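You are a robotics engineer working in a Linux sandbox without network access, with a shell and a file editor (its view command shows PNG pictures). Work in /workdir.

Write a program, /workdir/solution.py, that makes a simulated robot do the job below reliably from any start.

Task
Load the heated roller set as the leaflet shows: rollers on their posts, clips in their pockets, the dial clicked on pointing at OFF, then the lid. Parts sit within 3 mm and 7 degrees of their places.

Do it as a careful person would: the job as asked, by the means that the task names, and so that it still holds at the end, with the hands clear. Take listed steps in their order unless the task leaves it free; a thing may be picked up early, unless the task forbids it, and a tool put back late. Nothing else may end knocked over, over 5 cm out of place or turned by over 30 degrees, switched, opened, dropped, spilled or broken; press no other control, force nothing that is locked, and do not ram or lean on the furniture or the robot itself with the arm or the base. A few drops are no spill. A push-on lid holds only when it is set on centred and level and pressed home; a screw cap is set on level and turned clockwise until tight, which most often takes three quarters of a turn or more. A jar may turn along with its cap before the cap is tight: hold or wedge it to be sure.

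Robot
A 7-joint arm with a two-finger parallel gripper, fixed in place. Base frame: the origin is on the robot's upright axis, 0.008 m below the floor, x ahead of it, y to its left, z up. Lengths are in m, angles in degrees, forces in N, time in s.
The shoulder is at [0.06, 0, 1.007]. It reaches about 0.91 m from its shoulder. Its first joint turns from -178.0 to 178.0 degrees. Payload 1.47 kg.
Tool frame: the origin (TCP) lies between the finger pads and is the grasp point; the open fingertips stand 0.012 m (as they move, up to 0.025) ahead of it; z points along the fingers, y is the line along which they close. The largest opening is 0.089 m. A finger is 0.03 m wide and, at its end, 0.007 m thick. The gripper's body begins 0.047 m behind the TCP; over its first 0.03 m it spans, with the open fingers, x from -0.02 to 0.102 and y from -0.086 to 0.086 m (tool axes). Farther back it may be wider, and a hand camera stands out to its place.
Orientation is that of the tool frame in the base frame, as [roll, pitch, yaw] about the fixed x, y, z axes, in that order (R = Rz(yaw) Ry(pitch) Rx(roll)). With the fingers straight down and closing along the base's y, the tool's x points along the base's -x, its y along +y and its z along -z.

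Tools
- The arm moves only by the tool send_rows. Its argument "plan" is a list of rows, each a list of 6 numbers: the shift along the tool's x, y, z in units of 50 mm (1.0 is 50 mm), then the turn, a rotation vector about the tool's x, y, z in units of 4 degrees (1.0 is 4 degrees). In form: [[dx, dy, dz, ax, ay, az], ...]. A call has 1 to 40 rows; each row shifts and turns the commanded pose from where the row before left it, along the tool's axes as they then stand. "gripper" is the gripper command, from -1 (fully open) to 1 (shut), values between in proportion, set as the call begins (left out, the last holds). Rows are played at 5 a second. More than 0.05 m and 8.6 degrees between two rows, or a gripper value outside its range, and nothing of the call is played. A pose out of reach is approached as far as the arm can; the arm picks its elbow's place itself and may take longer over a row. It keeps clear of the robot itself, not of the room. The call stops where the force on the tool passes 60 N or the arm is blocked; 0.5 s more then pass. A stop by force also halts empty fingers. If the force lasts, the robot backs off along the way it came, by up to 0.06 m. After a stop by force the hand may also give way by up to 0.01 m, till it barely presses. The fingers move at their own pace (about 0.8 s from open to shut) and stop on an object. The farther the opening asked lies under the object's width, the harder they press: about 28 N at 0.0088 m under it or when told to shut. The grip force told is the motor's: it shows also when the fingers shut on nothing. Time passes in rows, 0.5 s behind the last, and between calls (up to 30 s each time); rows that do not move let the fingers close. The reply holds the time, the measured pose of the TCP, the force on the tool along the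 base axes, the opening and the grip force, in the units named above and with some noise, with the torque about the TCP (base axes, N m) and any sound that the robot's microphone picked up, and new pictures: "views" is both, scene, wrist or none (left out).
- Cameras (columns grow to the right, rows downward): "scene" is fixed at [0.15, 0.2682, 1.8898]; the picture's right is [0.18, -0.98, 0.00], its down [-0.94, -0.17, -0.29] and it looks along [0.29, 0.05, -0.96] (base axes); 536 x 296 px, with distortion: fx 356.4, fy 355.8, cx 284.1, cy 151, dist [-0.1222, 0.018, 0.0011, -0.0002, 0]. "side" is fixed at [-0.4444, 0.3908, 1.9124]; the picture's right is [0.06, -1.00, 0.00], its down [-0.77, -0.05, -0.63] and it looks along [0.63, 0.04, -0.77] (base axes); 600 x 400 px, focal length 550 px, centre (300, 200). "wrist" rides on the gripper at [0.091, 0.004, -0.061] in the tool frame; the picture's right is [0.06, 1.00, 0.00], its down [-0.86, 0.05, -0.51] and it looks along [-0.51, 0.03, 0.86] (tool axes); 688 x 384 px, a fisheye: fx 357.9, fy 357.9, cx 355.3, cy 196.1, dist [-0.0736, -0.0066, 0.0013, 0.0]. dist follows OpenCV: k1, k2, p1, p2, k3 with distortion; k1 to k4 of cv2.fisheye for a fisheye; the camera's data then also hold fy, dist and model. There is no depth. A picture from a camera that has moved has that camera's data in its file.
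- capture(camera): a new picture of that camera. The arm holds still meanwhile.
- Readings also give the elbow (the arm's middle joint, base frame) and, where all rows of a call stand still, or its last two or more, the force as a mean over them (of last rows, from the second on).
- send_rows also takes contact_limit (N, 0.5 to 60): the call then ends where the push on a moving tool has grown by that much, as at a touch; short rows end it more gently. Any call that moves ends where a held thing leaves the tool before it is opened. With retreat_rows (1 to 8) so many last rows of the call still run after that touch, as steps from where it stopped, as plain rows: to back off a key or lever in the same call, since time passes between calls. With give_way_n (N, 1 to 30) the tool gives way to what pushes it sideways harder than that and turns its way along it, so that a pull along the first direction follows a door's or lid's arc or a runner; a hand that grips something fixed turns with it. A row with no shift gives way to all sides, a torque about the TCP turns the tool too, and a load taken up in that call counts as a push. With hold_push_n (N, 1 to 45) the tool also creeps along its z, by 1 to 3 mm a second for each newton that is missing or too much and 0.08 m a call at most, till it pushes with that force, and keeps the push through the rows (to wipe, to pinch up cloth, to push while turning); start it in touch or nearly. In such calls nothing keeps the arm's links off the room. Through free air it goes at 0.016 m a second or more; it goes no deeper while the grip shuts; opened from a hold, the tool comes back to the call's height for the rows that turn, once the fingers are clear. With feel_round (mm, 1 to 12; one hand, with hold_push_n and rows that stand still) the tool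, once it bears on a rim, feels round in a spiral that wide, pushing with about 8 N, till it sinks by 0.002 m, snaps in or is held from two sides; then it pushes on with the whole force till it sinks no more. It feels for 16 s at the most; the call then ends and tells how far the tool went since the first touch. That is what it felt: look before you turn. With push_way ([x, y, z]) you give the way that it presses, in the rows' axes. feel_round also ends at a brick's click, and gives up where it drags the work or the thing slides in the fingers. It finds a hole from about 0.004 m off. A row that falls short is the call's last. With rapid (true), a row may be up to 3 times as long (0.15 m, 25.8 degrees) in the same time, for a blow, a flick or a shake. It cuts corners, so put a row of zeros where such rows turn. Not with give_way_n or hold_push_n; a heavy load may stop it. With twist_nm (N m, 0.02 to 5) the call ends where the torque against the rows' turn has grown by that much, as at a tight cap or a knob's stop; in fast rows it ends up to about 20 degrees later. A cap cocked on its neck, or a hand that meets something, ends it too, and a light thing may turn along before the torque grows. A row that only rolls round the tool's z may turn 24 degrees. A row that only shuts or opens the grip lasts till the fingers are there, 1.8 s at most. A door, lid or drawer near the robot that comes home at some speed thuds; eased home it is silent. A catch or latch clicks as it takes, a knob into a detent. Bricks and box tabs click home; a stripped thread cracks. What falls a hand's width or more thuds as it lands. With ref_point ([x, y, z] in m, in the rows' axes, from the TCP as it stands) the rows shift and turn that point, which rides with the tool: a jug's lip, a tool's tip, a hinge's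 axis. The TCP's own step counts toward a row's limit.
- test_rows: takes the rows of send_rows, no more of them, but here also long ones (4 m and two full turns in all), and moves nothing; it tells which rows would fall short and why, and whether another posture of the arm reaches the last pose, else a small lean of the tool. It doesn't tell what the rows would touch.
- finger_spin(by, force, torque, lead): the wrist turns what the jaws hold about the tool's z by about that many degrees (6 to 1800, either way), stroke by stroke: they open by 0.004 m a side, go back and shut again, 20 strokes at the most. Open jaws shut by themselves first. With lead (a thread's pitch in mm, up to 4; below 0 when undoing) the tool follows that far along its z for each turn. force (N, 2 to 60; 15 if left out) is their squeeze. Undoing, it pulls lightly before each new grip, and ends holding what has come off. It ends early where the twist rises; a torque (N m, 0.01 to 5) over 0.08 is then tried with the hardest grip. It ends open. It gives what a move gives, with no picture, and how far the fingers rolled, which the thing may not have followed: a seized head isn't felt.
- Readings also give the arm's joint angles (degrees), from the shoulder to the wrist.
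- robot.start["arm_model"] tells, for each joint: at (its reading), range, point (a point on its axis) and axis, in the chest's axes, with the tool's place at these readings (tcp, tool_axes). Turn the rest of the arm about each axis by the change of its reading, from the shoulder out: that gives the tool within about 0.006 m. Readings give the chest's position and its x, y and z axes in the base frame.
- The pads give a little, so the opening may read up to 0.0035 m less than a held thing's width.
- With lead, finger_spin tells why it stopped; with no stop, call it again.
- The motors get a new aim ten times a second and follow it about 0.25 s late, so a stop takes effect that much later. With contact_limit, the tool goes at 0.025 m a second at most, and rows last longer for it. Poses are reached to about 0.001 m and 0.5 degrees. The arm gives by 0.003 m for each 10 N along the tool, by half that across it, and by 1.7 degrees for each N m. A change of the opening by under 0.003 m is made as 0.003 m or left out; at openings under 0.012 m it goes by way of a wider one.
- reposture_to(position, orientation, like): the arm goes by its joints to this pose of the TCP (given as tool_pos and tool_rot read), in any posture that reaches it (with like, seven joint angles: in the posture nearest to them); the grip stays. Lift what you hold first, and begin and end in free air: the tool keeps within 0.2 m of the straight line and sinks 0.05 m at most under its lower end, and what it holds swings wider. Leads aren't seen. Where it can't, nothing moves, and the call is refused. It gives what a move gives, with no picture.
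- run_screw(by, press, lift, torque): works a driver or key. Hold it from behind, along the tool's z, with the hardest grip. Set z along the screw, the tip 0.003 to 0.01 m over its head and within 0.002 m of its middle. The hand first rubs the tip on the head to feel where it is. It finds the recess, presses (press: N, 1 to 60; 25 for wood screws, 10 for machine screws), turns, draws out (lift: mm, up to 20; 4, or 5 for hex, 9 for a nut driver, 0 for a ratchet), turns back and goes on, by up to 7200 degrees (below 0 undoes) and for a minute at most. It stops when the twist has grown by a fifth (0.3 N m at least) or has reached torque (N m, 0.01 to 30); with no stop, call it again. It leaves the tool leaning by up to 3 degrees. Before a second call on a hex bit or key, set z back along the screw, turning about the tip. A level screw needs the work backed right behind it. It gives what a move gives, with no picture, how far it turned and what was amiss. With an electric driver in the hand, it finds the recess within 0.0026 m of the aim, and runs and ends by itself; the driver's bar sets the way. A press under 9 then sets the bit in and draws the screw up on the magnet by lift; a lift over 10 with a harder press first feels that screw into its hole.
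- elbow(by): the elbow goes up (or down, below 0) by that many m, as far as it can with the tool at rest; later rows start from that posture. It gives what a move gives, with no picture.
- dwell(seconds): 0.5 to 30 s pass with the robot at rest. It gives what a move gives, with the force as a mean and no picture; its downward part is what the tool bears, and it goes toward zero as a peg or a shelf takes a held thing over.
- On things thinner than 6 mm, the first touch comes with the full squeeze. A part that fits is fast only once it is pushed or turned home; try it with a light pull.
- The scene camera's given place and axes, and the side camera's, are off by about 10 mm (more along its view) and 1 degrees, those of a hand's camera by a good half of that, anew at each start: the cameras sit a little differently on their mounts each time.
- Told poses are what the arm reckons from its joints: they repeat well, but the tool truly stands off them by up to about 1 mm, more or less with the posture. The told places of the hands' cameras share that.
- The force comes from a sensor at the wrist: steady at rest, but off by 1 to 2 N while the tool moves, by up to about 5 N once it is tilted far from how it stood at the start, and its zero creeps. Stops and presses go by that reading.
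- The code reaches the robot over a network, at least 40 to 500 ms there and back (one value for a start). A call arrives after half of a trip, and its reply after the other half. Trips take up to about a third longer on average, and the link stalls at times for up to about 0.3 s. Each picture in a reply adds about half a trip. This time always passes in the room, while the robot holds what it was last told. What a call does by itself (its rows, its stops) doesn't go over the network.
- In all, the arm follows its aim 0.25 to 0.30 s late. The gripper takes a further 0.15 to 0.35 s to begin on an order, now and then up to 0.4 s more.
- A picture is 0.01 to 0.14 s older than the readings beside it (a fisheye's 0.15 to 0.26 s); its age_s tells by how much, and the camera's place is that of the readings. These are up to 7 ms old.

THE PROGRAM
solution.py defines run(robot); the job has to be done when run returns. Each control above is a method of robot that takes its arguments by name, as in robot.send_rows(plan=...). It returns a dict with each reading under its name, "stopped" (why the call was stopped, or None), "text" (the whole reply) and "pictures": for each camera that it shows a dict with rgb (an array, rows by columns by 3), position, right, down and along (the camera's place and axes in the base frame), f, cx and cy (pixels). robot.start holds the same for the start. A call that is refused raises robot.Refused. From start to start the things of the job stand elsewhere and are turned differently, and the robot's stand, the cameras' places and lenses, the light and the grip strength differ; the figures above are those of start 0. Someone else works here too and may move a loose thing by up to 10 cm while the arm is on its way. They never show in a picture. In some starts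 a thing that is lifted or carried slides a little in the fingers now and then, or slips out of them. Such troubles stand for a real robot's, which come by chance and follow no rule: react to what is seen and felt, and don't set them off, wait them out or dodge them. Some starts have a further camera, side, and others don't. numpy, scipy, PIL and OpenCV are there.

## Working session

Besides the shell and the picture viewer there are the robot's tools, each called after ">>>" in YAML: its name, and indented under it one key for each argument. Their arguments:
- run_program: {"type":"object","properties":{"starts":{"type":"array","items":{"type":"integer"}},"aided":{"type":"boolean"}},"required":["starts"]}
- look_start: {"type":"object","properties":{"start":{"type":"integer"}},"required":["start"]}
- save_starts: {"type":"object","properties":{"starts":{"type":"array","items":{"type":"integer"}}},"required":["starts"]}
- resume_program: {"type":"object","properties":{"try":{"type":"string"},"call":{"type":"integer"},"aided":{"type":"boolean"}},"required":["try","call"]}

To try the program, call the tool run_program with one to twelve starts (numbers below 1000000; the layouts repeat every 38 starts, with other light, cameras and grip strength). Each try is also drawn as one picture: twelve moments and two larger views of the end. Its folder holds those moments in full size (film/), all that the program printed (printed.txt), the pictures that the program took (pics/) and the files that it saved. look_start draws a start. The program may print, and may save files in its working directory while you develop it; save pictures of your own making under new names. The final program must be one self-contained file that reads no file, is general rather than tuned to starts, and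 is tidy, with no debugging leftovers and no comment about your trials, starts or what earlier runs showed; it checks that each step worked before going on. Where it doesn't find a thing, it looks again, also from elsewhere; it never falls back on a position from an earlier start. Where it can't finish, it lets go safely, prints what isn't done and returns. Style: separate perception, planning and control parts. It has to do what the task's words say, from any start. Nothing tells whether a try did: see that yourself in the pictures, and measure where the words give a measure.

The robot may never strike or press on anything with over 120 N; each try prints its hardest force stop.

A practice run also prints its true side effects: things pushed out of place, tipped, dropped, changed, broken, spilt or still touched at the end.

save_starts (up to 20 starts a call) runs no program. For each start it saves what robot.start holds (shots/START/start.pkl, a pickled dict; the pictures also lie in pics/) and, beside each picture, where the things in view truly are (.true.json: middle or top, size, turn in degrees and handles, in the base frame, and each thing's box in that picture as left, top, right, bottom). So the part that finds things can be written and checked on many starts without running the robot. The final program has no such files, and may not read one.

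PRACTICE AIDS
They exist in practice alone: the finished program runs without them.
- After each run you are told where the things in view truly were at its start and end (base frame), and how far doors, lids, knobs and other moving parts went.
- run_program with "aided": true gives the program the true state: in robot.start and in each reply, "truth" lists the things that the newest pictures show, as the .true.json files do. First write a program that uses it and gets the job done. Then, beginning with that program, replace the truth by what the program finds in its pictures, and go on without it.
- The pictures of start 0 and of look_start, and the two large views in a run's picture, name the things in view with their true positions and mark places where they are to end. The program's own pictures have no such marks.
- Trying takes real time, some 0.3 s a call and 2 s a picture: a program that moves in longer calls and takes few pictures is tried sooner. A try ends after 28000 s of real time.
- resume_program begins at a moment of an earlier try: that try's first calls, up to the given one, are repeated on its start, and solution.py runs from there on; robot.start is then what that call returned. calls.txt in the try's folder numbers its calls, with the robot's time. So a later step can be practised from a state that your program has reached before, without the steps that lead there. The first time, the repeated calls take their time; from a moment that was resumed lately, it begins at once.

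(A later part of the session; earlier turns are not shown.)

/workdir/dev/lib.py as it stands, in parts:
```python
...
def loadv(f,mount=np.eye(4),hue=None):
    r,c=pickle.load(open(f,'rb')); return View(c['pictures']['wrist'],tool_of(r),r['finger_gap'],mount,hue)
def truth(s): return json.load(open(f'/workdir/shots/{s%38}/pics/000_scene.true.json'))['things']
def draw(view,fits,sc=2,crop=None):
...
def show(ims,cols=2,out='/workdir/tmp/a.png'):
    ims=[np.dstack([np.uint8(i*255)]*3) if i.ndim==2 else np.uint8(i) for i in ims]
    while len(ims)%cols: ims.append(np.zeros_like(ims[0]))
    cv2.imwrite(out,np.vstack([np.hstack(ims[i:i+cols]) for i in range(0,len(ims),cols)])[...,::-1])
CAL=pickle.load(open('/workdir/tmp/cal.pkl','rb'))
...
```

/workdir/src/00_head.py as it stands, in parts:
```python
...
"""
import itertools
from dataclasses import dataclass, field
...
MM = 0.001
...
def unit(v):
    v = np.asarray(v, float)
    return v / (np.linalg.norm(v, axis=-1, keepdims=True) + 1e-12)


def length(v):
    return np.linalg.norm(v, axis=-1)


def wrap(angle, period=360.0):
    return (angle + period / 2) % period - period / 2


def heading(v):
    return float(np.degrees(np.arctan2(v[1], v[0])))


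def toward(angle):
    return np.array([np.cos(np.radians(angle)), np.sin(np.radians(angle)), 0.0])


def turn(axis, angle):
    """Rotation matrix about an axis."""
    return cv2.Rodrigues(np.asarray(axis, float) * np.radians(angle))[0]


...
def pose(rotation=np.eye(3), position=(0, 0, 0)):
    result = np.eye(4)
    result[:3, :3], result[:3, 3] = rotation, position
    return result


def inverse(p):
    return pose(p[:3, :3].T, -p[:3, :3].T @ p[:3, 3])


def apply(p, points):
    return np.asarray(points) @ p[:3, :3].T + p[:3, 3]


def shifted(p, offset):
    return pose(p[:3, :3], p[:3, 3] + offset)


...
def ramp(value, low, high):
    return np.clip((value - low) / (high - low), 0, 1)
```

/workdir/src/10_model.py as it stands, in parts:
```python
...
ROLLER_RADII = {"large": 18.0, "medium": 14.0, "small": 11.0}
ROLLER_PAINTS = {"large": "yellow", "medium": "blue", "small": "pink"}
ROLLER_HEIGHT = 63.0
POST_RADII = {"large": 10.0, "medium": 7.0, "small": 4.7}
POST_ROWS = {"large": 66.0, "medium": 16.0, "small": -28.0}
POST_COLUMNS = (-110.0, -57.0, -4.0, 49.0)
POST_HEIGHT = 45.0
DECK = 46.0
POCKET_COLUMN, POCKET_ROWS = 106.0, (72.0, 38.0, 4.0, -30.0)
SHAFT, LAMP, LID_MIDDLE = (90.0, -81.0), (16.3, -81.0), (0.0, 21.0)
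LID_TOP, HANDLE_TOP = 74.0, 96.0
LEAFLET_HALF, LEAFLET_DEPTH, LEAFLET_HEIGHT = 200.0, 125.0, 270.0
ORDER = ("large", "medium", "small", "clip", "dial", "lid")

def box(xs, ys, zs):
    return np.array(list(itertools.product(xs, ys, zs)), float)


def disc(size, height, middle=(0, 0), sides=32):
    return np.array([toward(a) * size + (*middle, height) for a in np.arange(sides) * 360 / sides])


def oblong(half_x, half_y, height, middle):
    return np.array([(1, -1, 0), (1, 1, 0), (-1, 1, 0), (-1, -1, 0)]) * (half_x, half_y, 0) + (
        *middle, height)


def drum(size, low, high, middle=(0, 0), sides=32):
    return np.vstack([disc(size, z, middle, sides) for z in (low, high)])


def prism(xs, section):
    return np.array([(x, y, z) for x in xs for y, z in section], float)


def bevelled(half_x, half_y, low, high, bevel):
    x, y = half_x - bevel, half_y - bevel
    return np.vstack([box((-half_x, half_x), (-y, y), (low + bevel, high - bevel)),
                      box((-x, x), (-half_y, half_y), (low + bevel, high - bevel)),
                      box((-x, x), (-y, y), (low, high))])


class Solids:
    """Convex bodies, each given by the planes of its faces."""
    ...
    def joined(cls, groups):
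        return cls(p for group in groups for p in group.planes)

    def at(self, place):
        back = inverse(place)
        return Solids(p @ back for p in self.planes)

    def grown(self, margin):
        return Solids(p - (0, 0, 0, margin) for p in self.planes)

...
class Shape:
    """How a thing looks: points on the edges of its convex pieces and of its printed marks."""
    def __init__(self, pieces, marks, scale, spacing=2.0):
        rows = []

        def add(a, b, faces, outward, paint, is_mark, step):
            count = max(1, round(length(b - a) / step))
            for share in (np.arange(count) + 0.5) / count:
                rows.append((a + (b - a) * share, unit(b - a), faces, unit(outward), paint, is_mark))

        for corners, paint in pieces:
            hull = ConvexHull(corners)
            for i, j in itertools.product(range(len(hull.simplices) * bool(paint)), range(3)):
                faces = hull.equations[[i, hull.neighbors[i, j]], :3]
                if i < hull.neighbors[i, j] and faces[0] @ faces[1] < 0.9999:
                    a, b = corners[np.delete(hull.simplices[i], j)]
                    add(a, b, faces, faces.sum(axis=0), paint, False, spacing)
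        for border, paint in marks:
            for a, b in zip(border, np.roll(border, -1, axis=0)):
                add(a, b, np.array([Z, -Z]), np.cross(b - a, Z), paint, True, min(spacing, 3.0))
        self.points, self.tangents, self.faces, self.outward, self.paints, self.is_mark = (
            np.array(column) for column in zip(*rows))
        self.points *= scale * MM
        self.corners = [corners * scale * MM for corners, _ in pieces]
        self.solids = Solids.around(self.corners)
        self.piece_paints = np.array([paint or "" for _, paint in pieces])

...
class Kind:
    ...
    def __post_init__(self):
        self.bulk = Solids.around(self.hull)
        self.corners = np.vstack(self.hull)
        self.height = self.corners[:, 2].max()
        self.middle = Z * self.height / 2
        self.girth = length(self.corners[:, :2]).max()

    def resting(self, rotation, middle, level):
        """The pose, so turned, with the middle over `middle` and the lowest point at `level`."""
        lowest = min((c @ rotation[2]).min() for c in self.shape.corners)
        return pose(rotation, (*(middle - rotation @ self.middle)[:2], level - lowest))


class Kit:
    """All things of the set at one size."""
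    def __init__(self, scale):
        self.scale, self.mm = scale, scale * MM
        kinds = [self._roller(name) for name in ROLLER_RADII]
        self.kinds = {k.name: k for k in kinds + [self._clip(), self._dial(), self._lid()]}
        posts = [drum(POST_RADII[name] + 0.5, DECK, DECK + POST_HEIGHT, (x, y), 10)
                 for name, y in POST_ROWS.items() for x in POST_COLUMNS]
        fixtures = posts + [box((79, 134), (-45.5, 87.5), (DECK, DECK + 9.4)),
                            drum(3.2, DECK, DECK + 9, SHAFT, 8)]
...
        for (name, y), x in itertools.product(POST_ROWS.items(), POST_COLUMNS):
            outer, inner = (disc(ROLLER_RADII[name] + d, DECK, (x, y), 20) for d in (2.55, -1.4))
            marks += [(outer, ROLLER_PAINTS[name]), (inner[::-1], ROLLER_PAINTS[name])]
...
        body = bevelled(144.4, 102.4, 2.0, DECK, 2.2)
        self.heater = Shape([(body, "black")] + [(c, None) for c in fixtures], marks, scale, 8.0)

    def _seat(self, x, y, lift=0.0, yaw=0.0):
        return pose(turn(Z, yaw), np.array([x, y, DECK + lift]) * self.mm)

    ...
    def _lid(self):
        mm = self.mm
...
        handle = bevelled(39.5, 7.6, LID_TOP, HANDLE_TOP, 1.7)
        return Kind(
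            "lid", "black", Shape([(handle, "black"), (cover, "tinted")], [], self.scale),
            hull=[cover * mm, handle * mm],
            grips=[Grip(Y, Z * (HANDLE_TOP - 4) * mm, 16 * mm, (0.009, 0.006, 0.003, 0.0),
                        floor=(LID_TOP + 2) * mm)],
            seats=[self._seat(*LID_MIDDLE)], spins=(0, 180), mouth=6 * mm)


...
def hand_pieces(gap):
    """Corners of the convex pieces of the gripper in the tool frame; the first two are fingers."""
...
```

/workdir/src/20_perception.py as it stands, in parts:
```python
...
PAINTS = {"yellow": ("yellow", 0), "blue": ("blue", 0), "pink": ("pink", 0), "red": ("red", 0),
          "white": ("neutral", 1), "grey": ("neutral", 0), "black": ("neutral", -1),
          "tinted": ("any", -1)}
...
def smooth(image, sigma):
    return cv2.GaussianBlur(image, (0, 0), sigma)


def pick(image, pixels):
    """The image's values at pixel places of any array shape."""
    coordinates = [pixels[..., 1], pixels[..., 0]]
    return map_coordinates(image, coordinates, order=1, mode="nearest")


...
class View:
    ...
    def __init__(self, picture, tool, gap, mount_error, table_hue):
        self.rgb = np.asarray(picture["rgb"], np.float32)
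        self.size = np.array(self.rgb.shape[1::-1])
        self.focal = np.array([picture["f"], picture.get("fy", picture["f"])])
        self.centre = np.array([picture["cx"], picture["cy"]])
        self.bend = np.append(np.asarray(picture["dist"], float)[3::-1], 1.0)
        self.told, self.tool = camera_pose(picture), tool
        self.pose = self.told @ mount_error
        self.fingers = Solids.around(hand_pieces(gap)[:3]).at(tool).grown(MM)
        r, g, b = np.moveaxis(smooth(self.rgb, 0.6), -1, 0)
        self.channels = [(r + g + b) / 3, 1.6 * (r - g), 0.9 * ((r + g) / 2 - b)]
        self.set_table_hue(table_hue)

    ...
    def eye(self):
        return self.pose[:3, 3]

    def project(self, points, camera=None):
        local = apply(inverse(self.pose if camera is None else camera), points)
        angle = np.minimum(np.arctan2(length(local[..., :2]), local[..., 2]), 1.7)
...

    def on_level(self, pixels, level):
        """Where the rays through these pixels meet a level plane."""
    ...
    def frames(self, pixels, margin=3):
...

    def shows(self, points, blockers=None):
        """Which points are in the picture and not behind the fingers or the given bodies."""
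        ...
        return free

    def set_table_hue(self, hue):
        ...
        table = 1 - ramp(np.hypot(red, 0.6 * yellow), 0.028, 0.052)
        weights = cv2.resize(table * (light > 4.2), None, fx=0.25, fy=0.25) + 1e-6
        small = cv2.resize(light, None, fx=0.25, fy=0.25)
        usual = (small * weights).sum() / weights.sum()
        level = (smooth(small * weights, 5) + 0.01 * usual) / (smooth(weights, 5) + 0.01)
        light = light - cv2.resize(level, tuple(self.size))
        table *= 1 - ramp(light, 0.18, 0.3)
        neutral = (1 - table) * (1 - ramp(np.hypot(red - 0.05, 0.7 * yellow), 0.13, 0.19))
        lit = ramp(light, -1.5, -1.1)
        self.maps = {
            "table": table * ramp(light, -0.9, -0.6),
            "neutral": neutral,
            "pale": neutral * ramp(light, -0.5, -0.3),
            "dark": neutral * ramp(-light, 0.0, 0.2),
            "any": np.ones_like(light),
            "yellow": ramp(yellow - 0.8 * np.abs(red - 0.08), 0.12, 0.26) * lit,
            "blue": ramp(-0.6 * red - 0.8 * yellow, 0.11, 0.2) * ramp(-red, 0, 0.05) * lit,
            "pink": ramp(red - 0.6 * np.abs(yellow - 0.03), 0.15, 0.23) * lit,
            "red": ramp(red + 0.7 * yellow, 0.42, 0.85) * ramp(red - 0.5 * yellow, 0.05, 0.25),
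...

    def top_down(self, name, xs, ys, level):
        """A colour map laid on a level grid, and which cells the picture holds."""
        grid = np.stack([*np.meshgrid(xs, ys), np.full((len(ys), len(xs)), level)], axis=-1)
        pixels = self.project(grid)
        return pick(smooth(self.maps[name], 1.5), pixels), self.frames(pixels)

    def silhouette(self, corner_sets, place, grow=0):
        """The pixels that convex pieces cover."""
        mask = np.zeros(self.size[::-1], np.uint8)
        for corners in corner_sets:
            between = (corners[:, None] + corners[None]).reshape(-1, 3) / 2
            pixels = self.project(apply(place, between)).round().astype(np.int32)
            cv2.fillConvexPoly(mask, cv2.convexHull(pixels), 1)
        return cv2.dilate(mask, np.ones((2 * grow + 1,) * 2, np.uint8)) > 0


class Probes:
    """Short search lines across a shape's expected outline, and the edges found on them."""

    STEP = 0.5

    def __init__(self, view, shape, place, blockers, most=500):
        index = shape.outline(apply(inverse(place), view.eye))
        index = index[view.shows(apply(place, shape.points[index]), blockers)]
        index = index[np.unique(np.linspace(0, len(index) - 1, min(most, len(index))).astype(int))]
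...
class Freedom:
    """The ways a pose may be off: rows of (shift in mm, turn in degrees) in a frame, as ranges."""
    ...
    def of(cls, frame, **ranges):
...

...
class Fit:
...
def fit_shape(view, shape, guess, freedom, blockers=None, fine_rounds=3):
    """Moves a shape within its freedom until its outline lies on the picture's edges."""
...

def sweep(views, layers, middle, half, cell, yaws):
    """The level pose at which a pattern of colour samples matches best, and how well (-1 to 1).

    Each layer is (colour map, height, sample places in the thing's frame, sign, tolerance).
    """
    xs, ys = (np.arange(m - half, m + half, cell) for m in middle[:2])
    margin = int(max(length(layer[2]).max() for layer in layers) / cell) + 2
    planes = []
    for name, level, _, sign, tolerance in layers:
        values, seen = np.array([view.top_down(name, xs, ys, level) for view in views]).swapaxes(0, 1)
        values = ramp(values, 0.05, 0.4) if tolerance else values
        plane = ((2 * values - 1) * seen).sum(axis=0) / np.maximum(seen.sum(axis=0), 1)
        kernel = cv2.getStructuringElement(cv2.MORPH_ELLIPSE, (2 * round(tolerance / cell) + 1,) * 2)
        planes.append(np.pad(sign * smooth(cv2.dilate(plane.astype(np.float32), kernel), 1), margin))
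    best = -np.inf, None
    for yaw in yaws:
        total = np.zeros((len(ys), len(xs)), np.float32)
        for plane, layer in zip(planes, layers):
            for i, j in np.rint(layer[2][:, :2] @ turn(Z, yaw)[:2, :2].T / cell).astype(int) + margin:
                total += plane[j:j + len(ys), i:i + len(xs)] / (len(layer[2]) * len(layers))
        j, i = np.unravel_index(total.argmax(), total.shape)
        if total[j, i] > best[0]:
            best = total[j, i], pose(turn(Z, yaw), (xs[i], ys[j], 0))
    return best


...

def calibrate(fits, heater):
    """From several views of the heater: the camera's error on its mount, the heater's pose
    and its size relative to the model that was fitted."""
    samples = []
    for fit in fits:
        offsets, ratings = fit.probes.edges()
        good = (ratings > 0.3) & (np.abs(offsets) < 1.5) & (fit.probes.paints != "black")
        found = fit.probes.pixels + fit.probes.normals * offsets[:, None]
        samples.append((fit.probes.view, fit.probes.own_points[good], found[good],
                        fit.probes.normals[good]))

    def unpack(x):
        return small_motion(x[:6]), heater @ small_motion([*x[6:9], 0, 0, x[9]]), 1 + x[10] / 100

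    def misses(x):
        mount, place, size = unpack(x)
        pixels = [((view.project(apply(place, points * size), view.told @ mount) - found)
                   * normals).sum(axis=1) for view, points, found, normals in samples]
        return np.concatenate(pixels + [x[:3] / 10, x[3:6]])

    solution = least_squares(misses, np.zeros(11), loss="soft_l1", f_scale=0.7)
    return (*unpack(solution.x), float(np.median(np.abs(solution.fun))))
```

View /workdir/tmp/a.png

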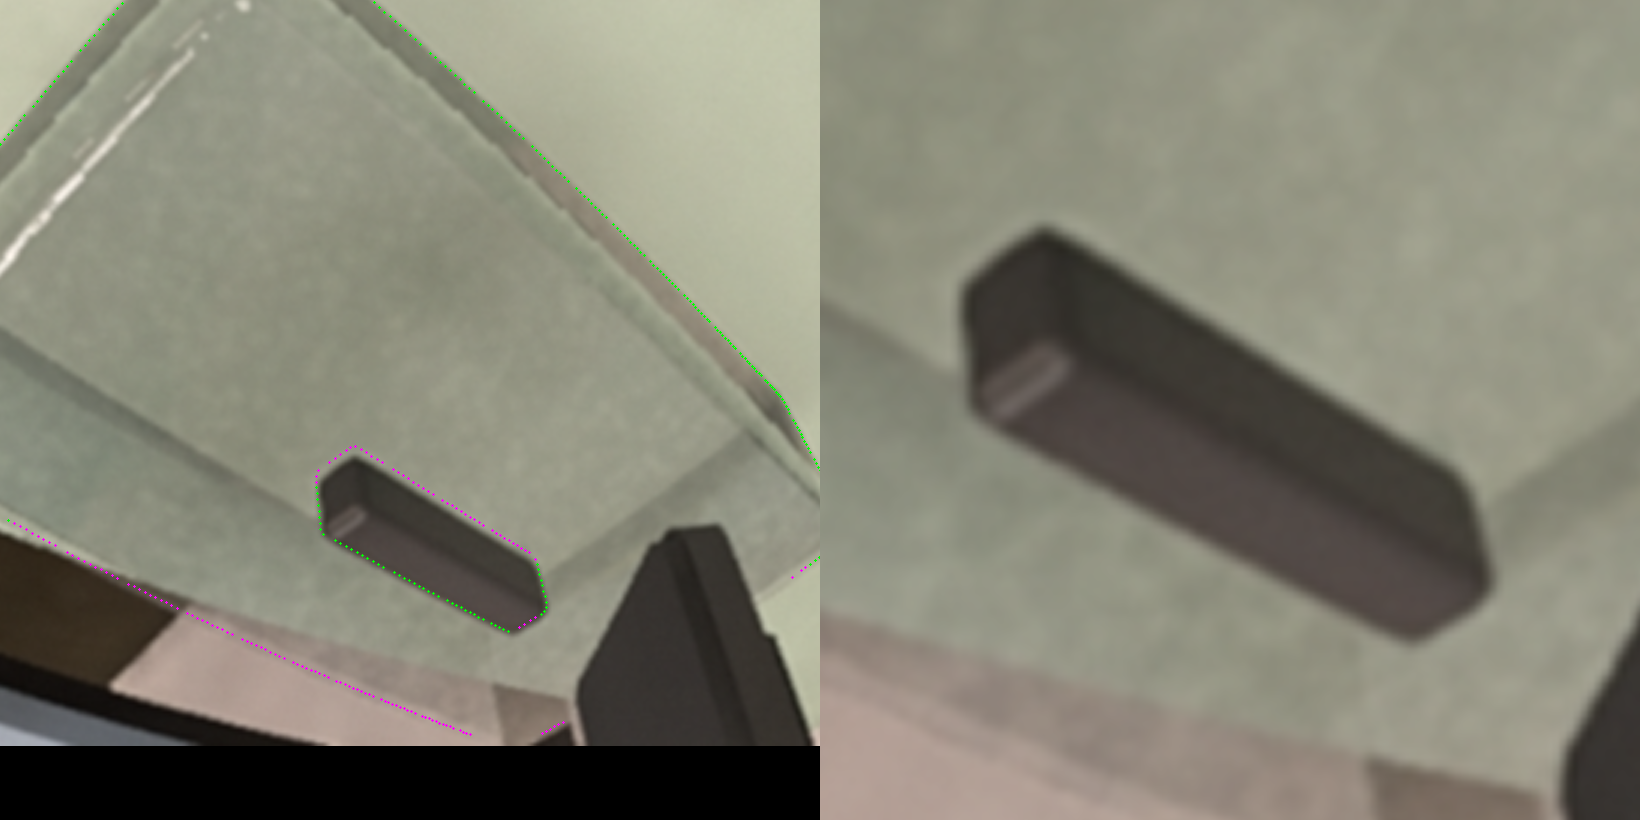

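```bash
cd /workdir && python - <<'E'
p='src/10_model.py'; s=open(p).read()
s=s.replace("HANDLE_TOP = 74.0, 96.0","HANDLE_TOP = 77.0, 97.5").replace("cover = bevelled(141, 78.3, 0, LID_TOP, 1.0)","cover = np.vstack([bevelled(141, 78.3, 0, LID_TOP, 2.5), oblong(141, 78.3, 0, (0, 0))])").replace("bevelled(39.5, 7.6, LID_TOP, HANDLE_TOP, 1.7)","bevelled(39.5, 7.7, LID_TOP, HANDLE_TOP, 2.0)")
s=s.replace("LEAFLET_HALF, LEAFLET_DEPTH, LEAFLET_HEIGHT = 200.0, 125.0, 270.0\n","LEAFLET_SECTION = ((0, 0), (0, 0.02), (0.355, 0.64), (0.46, 0))  # in widths of the leaflet\n")
s=s.replace("LAMP, LID_MIDDLE = (90.0, -81.0), (16.3, -81.0)","LAMP, LID_MIDDLE = (90.2, -81.0), (16.5, -81.0)")
old=s[s.index("        posts = [drum("):s.index("    def _seat(")]
s=s.replace(old,'''        self._heaters = {}

    def heater(self, loaded=()):
        """The heater's shape with rollers on the given (kind, seat number) places."""
        key = frozenset(place for place in loaded if place[0] in ROLLER_RADII)
        if key not in self._heaters:
            self._heaters[key] = self._heater(key)
        return self._heaters[key]

    def _heater(self, loaded):
        fixtures = [box((79, 134), (-45.5, 87.5), (DECK, DECK + 9.4)),
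                    drum(3.2, DECK, DECK + 9, SHAFT, 8)]
        marks = [(disc(5.2, DECK + 0.1, LAMP, 16), "red")]
        marks += [(oblong(22.5, 11.3, DECK + 9.5, (POCKET_COLUMN, y)), "black") for y in POCKET_ROWS]
        for (name, y), (number, x) in itertools.product(POST_ROWS.items(), enumerate(POST_COLUMNS)):
            if (name, number) in loaded:
                fixtures.append(drum(ROLLER_RADII[name], DECK, DECK + ROLLER_HEIGHT, (x, y), 12))
                marks.append((disc(4.0, DECK + ROLLER_HEIGHT + 0.1, (x, y), 8), "red"))
            else:
                fixtures.append(drum(POST_RADII[name] + 0.5, DECK, DECK + POST_HEIGHT, (x, y), 10))
                outer, inner = (disc(ROLLER_RADII[name] + d, DECK, (x, y), 20) for d in (2.6, -1.45))
                marks += [(outer, ROLLER_PAINTS[name]), (inner[::-1], ROLLER_PAINTS[name])]
        body = bevelled(144.4, 102.4, 2.0, DECK, 2.3)
        return Shape([(body, "black")] + [(c, None) for c in fixtures], marks, self.scale, 5.0)

''')
s=s.replace("min(spacing, 3.0))","spacing)")
open(p,'w').write(s)

p='src/20_perception.py'; s=open(p).read()
old=s[s.index("def sweep("):s.index("def calibrate(")]
s=s.replace(old,'''class Grid:
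    """A square of level cells around a point."""

    CELL = 0.004

    def __init__(self, middle, half):
        self.corner = middle[:2] - half
        steps = np.arange(0, 2 * half, self.CELL)
        self.places = self.corner + np.stack(np.meshgrid(steps, steps), axis=-1)

    def cells(self, points):
        return (points[..., :2] - self.corner) / self.CELL

    def lay(self, view, name, level):
        """A picture's colour map laid on the grid at a height, and which cells it holds."""
        pixels = view.project(np.insert(self.places, 2, level, axis=-1))
        return pick(smooth(view.maps[name], 1.2), pixels), view.frames(pixels)

    def sweep(self, layers):
        """The level pose at which patterns of samples, each on its own map, sum highest."""
        margin = int(max(length(samples).max() for _, samples in layers) / self.CELL) + 2
        planes = [np.pad(plane.astype(np.float32), margin) / len(samples) for plane, samples in layers]
        size, best = len(self.places), (-np.inf, None)
        for yaw in range(0, 360, 4):
            total = np.zeros((size, size), np.float32)
            for plane, (_, samples) in zip(planes, layers):
                for i, j, _ in np.rint(samples @ turn(Z, yaw).T / self.CELL).astype(int) + margin:
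                    total += plane[j:j + size, i:i + size]
            cell = np.unravel_index(total.argmax(), total.shape)
            if total[cell] > best[0]:
                best = total[cell], pose(turn(Z, yaw), (*self.places[cell], 0))
        return best[1]


def round_kernel(size):
    return cv2.getStructuringElement(cv2.MORPH_ELLIPSE, (size, size))


def patches(mask, least):
    """The pixel places of each connected patch of at least that many pixels, largest first."""
    _, labels, stats, _ = cv2.connectedComponentsWithStats(mask.astype(np.uint8))
    numbers = [n for n in np.argsort(-stats[:, 4]) if n and stats[n, 4] >= least]
    return [np.argwhere(labels == n)[:, ::-1] for n in numbers[:30]]


def opened(mask, size):
    return cv2.morphologyEx(mask.astype(np.uint8), cv2.MORPH_OPEN, round_kernel(size)) > 0


def find_heater(view, kit, table, loaded=(), blockers=None):
    """Searches a whole picture for the heater by its rings and by the rollers already on it."""
    grid = Grid(view.on_level(view.centre, table), 0.36)

    @functools.cache
    def plane(name, height, spread):
        values, seen = grid.lay(view, name, table + height * kit.mm)
        return smooth(cv2.dilate((2 * ramp(values, 0.05, 0.45) - 1) * seen, round_kernel(spread)), 1)

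    layers = [(plane("neutral", DECK, 1), box(range(-120, 121, 30), (-80,), (0,)) * kit.mm)] * 2
    for (name, size), (number, x) in itertools.product(ROLLER_RADII.items(), enumerate(POST_COLUMNS)):
        full = (name, number) in loaded
        layers.append((plane(ROLLER_PAINTS[name], DECK + ROLLER_HEIGHT * full, 5),
                       disc(size * (0.7 if full else 1.0), 0, (x, POST_ROWS[name]), 6) * kit.mm))
    place, shape = shifted(grid.sweep(layers), table * Z), kit.heater(loaded)
    deck = shifted(place, DECK * kit.mm * Z)
    rough = fit_shape(view, shape, place, Freedom.of(deck, x=14, y=14, z=35, yaw=5), blockers)
    freedom = Freedom.of(deck, x=5, y=5, z=8, roll=2, pitch=2, yaw=2)
    return fit_shape(view, shape, rough.pose, freedom, blockers)


def map_table(views, heater):
    """From the places that any view shows as bare table: the table's outline, and the corners
    of the leaflet on its stand (None where it is not found)."""
    level, wide, near = heater[2, 3], Grid(heater[:3, 3], 1.0), Grid(heater[:3, 3], 0.7)

    def bare(grid):
        seen = np.max([np.prod(grid.lay(view, "table", level + 0.004), axis=0) for view in views], 0)
        under = grid.cells(apply(heater, oblong(0.15, 0.11, 0, (0, 0))))
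        return cv2.fillConvexPoly(seen.astype(np.float32), under.round().astype(np.int32), 1.0)

    pieces = [wide.places[p[:, 1], p[:, 0]] for p in patches(opened(bare(wide) > 0.6, 7), 1500)]
    top = np.vstack([p for p in pieces if length(p - heater[:2, 3]).min() < 0.25])
    outline = cv2.convexHull(top.astype(np.float32))[:, 0].astype(float)

    free, across = bare(near), np.linspace(-0.17, 0.17, 12)
    front = near.sweep([(1 - free, box(across, (0.015, 0.05, 0.13), (0,))),
                        (free, box(across, (-0.012,), (0,))),
                        (free / 2, box((-0.27, -0.25, 0.25, 0.27), (0.02, 0.06, 0.1), (0,)))])

    def profile(xs, ys):
        samples = apply(front, box(xs, ys, (0,))).reshape(len(xs), len(ys), 3)
        return pick(free, near.cells(samples))

    edge = profile(across, np.linspace(-0.03, 0.03, 31)).mean(axis=1) * 0.06 - 0.03
    slope = np.median((edge[6:] - edge[:6]) / (across[6:] - across[:6]))
    front = front @ pose(turn(Z, heading([1, slope])), (0, np.median(edge - slope * across), level))
    steps = np.arange(0.1, 0.34, 0.002)
    left, right = (side * (0.1 + 0.002 * (1 - profile(side * steps, (0.015, 0.03))).min(axis=1).sum())
                   for side in (-1, 1))
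    if profile(across, (0.02, 0.06)).mean() > 0.3 or not 0.3 < right - left < 0.6:
        return outline, None
    return outline, apply(front, prism((left, right), np.array(LEAFLET_SECTION) * (right - left)))


''')
old=s[s.index("    def top_down("):s.index("    def silhouette(")]
s=s.replace(old,"")
old=s[s.index("    def silhouette("):s.index("class Probes")]
s=s.replace(old,'''    def silhouette(self, corner_sets, place=np.eye(4), grow=0):
        """The pixels that convex pieces cover, widened (or narrowed, below 0) by some pixels."""
        mask = np.zeros(self.size[::-1], np.uint8)
        for corners in corner_sets:
            local = apply(inverse(self.pose) @ place, corners)
            ahead, behind = local[local[:, 2] >= 0.01], local[local[:, 2] < 0.01]
            if len(ahead):
                cuts = [a + (b - a) * (a[2] - 0.01) / (a[2] - b[2]) for a in ahead for b in behind]
                local = np.vstack([ahead, *cuts])
                rim = cv2.convexHull((local[:, :2] / local[:, 2:]).astype(np.float32))[:, 0]
                rim = unit(np.insert(rim, 2, 1, axis=1))
                rim = np.linspace(rim, np.roll(rim, -1, axis=0), 12, axis=1).reshape(-1, 3)
                cv2.fillPoly(mask, [self.project(rim, np.eye(4)).round().astype(np.int32)], 1)
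        return (cv2.dilate if grow > 0 else cv2.erode)(mask, round_kernel(2 * abs(grow) + 1)) > 0


''')
s=s.replace("""        self.fingers = Solids.around(hand_pieces(gap)[:3]).at(tool).grown(MM)
""","""        self.finger_pieces = [apply(tool, piece) for piece in hand_pieces(gap)[:3]]
        self.fingers = Solids.around(self.finger_pieces).grown(MM)
""")
open(p,'w').write(s)
p='src/00_head.py'; s=open(p).read()
s=s.replace("import itertools","import functools\nimport itertools")
open(p,'w').write(s)
E
cat > src/25_world.py <<'E'
@dataclass(eq=False)
class Part:
    kind: Kind
    pose: np.ndarray
    seen_from: float = 1.0
    seat: int = None

    @property
    def middle(self):
        return apply(self.pose, self.kind.middle)

    @property
    def upright(self):
        return self.pose[2, 2] > 0.97


class Sighting:
    """Finds the parts that lie on the table in one picture."""

    SURE = 0.55

    def __init__(self, view, kit, table, worktop, known):
        """`known`: the corners of convex bodies that are in the picture and are no loose parts."""
        self.view, self.kit, self.table, self.worktop = view, kit, table, worktop
        self.blockers = Solids.around(known)
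        self.hidden = view.silhouette(known + view.finger_pieces, grow=3)
        self.hidden |= ~view.frames(np.stack(np.meshgrid(*map(np.arange, view.size)), axis=-1))
        self.unexplained = view.silhouette([worktop], grow=-2) & ~self.hidden

    def explain(self, part):
        self.unexplained &= ~self.view.silhouette(part.kind.hull, part.pose, 3)
        if part.kind.name != "lid":
            self.blockers = Solids.joined([self.blockers, part.kind.bulk.at(part.pose)])

    def share_shown(self, kind, place):
        return self.view.shows(apply(place, kind.hull[-1]), self.blockers).mean()

    def filling(self, kind, place):
        """Which share of the part's visible silhouette has its colour."""
        maps = self.view.maps
        inside = self.view.silhouette(kind.hull[-1:], place, -1) & ~self.hidden
        match = np.maximum(maps[PAINTS[kind.paint][0]][inside], maps["red"][inside])
        return match.sum() / max(inside.sum(), 30)

    def fit(self, kind, guess, spread=8.0, swivel=18.0):
        """Fits a resting part near a guess. The support tells how sure the finding is."""
        view, round_on_end = self.view, kind.is_round and abs(guess[2, 2]) > 0.9
        freedom = Freedom.of(pose(position=apply(guess, kind.middle)), x=spread, y=spread,
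                             yaw=0 if round_on_end else swivel)
        fit = fit_shape(view, kind.shape, guess, freedom, self.blockers)
        if fit.support < 0.3 or self.share_shown(kind, fit.pose) < 0.5:
            return Fit(guess)
        if kind.name == "dial" and guess[2, 2] > 0.9:
            fit = fit_pointer(view, kind, fit.pose, self.blockers)
        fit.support *= ramp(self.filling(kind, fit.pose), 0.2, 0.65)
        fit.support *= ramp(inside_by(self.worktop, apply(fit.pose, kind.middle)), -0.004, 0)
        return fit

    def best(self, kind, pixels, rests):
        """The best fit to a patch of pixels among some ways of resting."""
        fits = []
        for rest in rests:
            height = apply(kind.resting(rest, Z, self.table), kind.middle)[2]
            places = self.view.on_level(pixels, height)
            yaws = long_way(places) + np.arange(0, 360 if abs(rest[2, 2]) < 0.9 else 180, 30)
            for yaw in yaws[:1] if kind.is_round and abs(rest[2, 2]) > 0.9 else yaws:
                guess = kind.resting(turn(Z, yaw) @ rest, places.mean(axis=0), self.table)
                fits.append(self.fit(kind, guess, 12.0))
                covered = self.view.silhouette(kind.hull, fits[-1].pose, 1)
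                fits[-1].support *= 0.7 + 0.3 * covered[pixels[:, 1], pixels[:, 0]].mean()
        return max(fits, key=lambda fit: fit.support)

    def leftovers(self, name, least, most):
        """Unexplained patches of a colour whose area on the table (in square mm) is in range."""
        for pixels in patches(opened((self.view.maps[name] > 0.5) & self.unexplained, 5), 40):
            distance = length(self.view.on_level(pixels.mean(axis=0), self.table + 0.02) - self.view.eye)
            area = len(pixels) * (distance / self.view.focal[0] / MM) ** 2
            if distance < 0.7 and least < area < most:
                yield pixels

    def lids(self):
        kind = self.kit.kinds["lid"]
        for pixels in self.leftovers("dark", 800, 9000):
            places = self.view.on_level(pixels, self.table + (HANDLE_TOP - 9) * self.kit.mm)
            guess = kind.resting(turn(Z, long_way(places)), places.mean(axis=0), self.table)
            yield kind, self.fit(kind, guess, 8.0, 8.0)

    def dotted_rollers(self):
        view = self.view
        dots = [p.mean(axis=0) for p in patches((view.maps["red"] > 0.45) & ~self.hidden, 3)]
        tops = [view.on_level(dot, self.table + ROLLER_HEIGHT * self.kit.mm) for dot in dots]
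        for top in sorted(tops, key=lambda top: length(top - view.eye)):
            around = view.project(top + disc(0.008, 0, sides=8))
            for kind in (self.kit.kinds[name] for name in ROLLER_RADII):
                if (pick(view.maps[kind.paint], around).mean() > 0.5
                        and self.blockers.distance(top[None] - 0.01 * Z)[0] > 0.004):
                    yield kind, self.fit(kind, kind.resting(np.eye(3), top, self.table), 5.0)

    def patch_parts(self, name, kinds, fallen):
        for pixels in self.leftovers(name, 250, 9000):
            fits = [(kind, self.best(kind, pixels, [np.eye(3)])) for kind in kinds]
            if fallen and max(fit.support for _, fit in fits) < 0.8:
                fits += [(kind, self.best(kind, pixels, kind.rests)) for kind in kinds]
            yield max(fits, key=lambda pair: pair[1].support + 0.06 * (pair[1].pose[2, 2] > 0.9))

    def new_parts(self, wanted, fallen):
        """Parts of the wanted kinds that nothing explains yet; with `fallen`, also tipped ones."""
        kinds = [self.kit.kinds[name] for name in wanted]
        pale = [kind for kind in kinds if kind.name in ("clip", "dial")]
        sources = [self.dotted_rollers()] + [self.lids()] * ("lid" in wanted)
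        sources += [self.patch_parts(k.paint, [k], fallen) for k in kinds if k.name in ROLLER_RADII]
        sources += [self.patch_parts("neutral", pale, fallen) for _ in range(2 * bool(pale))]
        for kind, fit in itertools.chain(*sources):
            part = Part(kind, fit.pose, length(fit.pose[:3, 3] - self.view.eye))
            part.fit = fit
            if fit.support > self.SURE and self.blockers.distance(part.middle[None])[0] > 0.006:
                self.explain(part)
                yield part


def long_way(places):
    """The heading along which some places spread most."""
    return heading(np.linalg.eigh(np.cov(places[:, :2].T))[1][:, 1])


def inside_by(outline, point):
    return cv2.pointPolygonTest(outline[:, :2].astype(np.float32), tuple(map(float, point[:2])), True)


def fit_pointer(view, kind, place, blockers):
    """Turns the dial's pose about its axis to where the red pointer shows."""
    yaws, along = np.arange(0, 360, 5), np.linspace(0.3, 0.85, 8) * kind.girth
    spokes = np.array([np.outer(along, toward(yaw)) for yaw in yaws]) + kind.height * Z
    redness = pick(view.redness, view.project(apply(place, spokes))).mean(axis=1)
    place = place @ pose(turn(Z, yaws[gaussian_filter1d(redness, 1, mode="wrap").argmax()]))
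    fit = fit_shape(view, kind.shape, place, Freedom.of(place, x=1, y=1, yaw=10), blockers)
    fit.support *= 0.6 + 0.4 * ramp(redness.max() - np.median(redness), 0.03, 0.08)
    return fit


E
python - <<'E'
p='/workdir/src/20_perception.py'; s=open(p).read()
s=s.replace("        lit = ramp(light, -1.5, -1.1)\n","        lit = ramp(light, -1.5, -1.1)\n        self.redness = red\n")
s=s.replace("outline = cv2.convexHull(top.astype(np.float32))[:, 0].astype(float)","outline = np.insert(cv2.convexHull(top.astype(np.float32))[:, 0].astype(float), 2, level, axis=1)")
open(p,'w').write(s)
p='/workdir/src/10_model.py'; s=open(p).read()
s=s.replace("        self.girth = length(self.corners[:, :2]).max()\n","        self.girth = length(self.corners[:, :2]).max()\n        self.is_round = self.grips[0].axis is None\n")
open(p,'w').write(s)
E
cat > tmp/t.py <<'E'
import sys; sys.path.insert(0,'dev')
from lib import *
kit0=Kit(.975); ims=[]
for s in map(int,sys.argv[1:]):
    V={n:loadv(f'runs/010_start{s}/p{n:04d}.pkl',hue=CAL[s][3]) for n in range(4,28,2)}
    fits=[find_heater(V[n],kit0,.74) for n in (4,20,22,24,26)]
    m,H,sz,e=calibrate([f for f in fits if f.support>.6],pose(turn(Z,heading(fits[0].pose[:3,0])),fits[0].pose[:3,3])); kit=Kit(sz*.975); CAL[s]=(m,H,kit.scale,CAL[s][3])
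    for v in V.values(): v.pose=v.told@m
    t=time.time(); top,leaf=map_table(V.values(),H); print(s,'res',round(e,2),'leaflet',length(leaf[4]-leaf[0]),time.time()-t)
    known=[apply(H,c) for c in kit.heater().corners]+[leaf]; T=truth(s)
    for n in (4,6,10,12,14,16,22,24):
        v=V[n]; t=time.time(); S=Sighting(v,kit,H[2,3],top,known); P=list(S.new_parts(ORDER,False)); o=[]
        for p in P:
            d=[length(np.array(x['centre'][:2])-p.middle[:2])*1000 for x in T]; i=np.argmin(d)
            if p.kind.name in ROLLER_RADII and d[i]<2.5 and p.fit.support>.8: continue
            o.append(f"{p.kind.name}:{p.fit.support:.2f}:"+(f"{d[i]:.1f}"+(f"/{wrap(heading(p.pose[:3,0])-T[i]['yaw'],180):.0f}" if 'clip' in T[i]['name'] else '') if d[i]<30 else f"{(p.middle[:2]*1000).round().astype(int)}{heading(p.pose[:3,0]):.0f}"))
        print(' ',n,len(P),f'{time.time()-t:.1f}s',*o)
        if n in (6,12):
            v.rgb[S.hidden]*=.6; ims.append(draw(v,[p.fit for p in P],1.2))
show(ims[:6]); pickle.dump(CAL,open('tmp/cal.pkl','wb'))
E
python tmp/t.py 34 13 1 4 35
```

```text
34 res 0.21 leaflet 0.4346086233854294 0.8515231609344482
  4 14 0.4s lid:0.80:[ 562 -404]93 clip:0.58:2.6/-2
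  6 11 0.6s clip:0.64:1.0/-1 clip:0.65:1.5/-2 clip:0.70:1.0/-2 clip:0.81:[430 470]-107 dial:0.66:[279 463]86
  10 4 0.3s clip:0.57:3.0/0 clip:0.63:[430 469]72 dial:0.69:[280 464]86
  12 5 0.2s clip:0.57:[430 471]73
  14 2 0.4s
  16 5 0.1s lid:0.83:[ 562 -403]93
  22 10 0.3s
  24 12 1.0s clip:0.61:4.0/4 clip:0.63:0.8/-2 dial:0.63:[279 465]88
13 res 0.14 leaflet 0.39954778552055364 0.8260986804962158
  4 15 1.3s clip:0.60:3.1/-5 clip:0.75:0.9/-1 dial:0.66:[372 555]35
  6 13 0.7s clip:0.72:0.8/-1 clip:0.71:0.9/-0 clip:0.78:0.8/-1 clip:0.71:[392 602]47 dial:0.72:[372 554]28
  10 6 0.5s clip:0.69:1.1/2 clip:0.55:[392 602]-132 clip:0.67:3.7/13 dial:0.64:[372 554]22
  12 9 0.6s clip:0.77:[391 602]48 clip:0.70:1.8/0 dial:0.63:[371 555]23
  14 8 0.4s lid:0.87:[892 -43]-143 dial:0.63:[372 555]31
  16 7 0.1s lid:0.97:[891 -42]-143
  22 12 0.3s
  24 9 1.2s clip:0.74:1.7/-0
1 res 0.21 leaflet 0.39261585474014277 0.8364436626434326
  4 15 1.1s large:0.98:2.7 clip:0.61:0.9/-2 clip:0.71:1.0/4 clip:0.70:1.6/-3 clip:0.69:[473 625]122 dial:0.76:[339 536]136
  6 11 0.9s medium:0.98:2.6 small:0.98:3.2 large:0.98:3.3 medium:0.85:4.1 clip:0.80:1.1/0 clip:0.86:1.9/-1 clip:0.75:2.6/1 dial:0.67:[339 539]132
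  10 7 0.6s small:0.96:3.4 large:0.96:2.8 clip:0.79:[477 628]128 clip:0.71:1.7/-1 dial:0.75:[339 539]136
  12 12 0.7s small:0.94:4.6 clip:0.65:0.8/-0 clip:0.67:1.1/-0 clip:0.83:[475 630]127 clip:0.69:0.8/2 dial:0.71:[340 538]135
  14 10 0.5s lid:0.82:[ 885 -182]80 clip:0.75:[477 627]129
  16 6 0.3s lid:0.89:[ 883 -181]80
  22 7 0.3s large:0.96:2.9 small:0.99:3.3 small:0.99:3.1 large:0.99:4.2 small:0.99:3.6
  24 13 0.8s small:0.99:2.8 lid:0.98:[ 886 -182]80 clip:0.64:[474 630]129 dial:0.68:[341 537]138
4 res 0.14 leaflet 0.4009121954441071 0.8378403186798096
  4 14 0.7s medium:0.67:0.4 clip:0.71:1.4/1 clip:0.73:0.9/1 clip:0.56:[ 878 -149]127
  6 8 0.3s clip:0.78:1.1/-1 clip:0.77:1.6/2
  10 7 0.6s medium:0.80:1.7 clip:0.79:1.0/1 clip:0.67:1.6/1 clip:0.79:2.2/-1 clip:0.88:[277 672]-2 dial:0.75:[274 756]64
  12 13 0.7s large:0.85:5.0 medium:0.88:5.2 clip:0.81:1.5/-1 clip:0.62:1.4/-4 clip:0.81:[275 673]178 clip:0.83:1.4/-4 dial:0.67:[273 755]74
  14 10 0.3s medium:0.79:1.0 lid:0.76:[886 -11]93 clip:0.60:0.9/0 clip:0.56:[275 671]176
  16 7 0.1s lid:0.89:[884 -11]93 medium:0.77:0.7
  22 14 0.5s medium:0.65:0.2 small:0.64:26.8 clip:0.62:1.6/0
  24 12 1.5s small:0.61:13.6 small:0.55:14.1 clip:0.78:1.6/-1 clip:0.65:1.4/-4 clip:0.71:1.4/4
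35 res 0.14 leaflet 0.45263612270355236 0.826380729675293
  4 14 0.8s lid:0.84:[842  43]91 clip:0.70:[296 587]119 clip:0.65:2.6/1
  6 12 0.7s medium:0.70:2.7 clip:0.78:1.0/-2 clip:0.55:[295 589]119 clip:0.87:1.2/0 clip:0.76:0.7/-3 dial:0.72:[ -9 596]-177
  10 5 0.5s clip:0.66:2.7/0 clip:0.87:0.1/1 clip:0.69:[294 587]-61 dial:0.70:[-10 596]-164
  12 9 0.3s clip:0.62:[293 589]119 clip:0.83:1.8/1
  14 7 0.2s lid:0.86:[841  42]91 clip:0.61:[290 591]125
  16 7 0.1s lid:0.90:[842  43]91
  22 10 0.4s large:0.90:3.5 clip:0.63:[295 590]-59
  24 12 0.9s clip:0.67:0.3/-2 clip:0.74:[294 591]119 clip:0.61:1.1/1 clip:0.56:3.1/3
```

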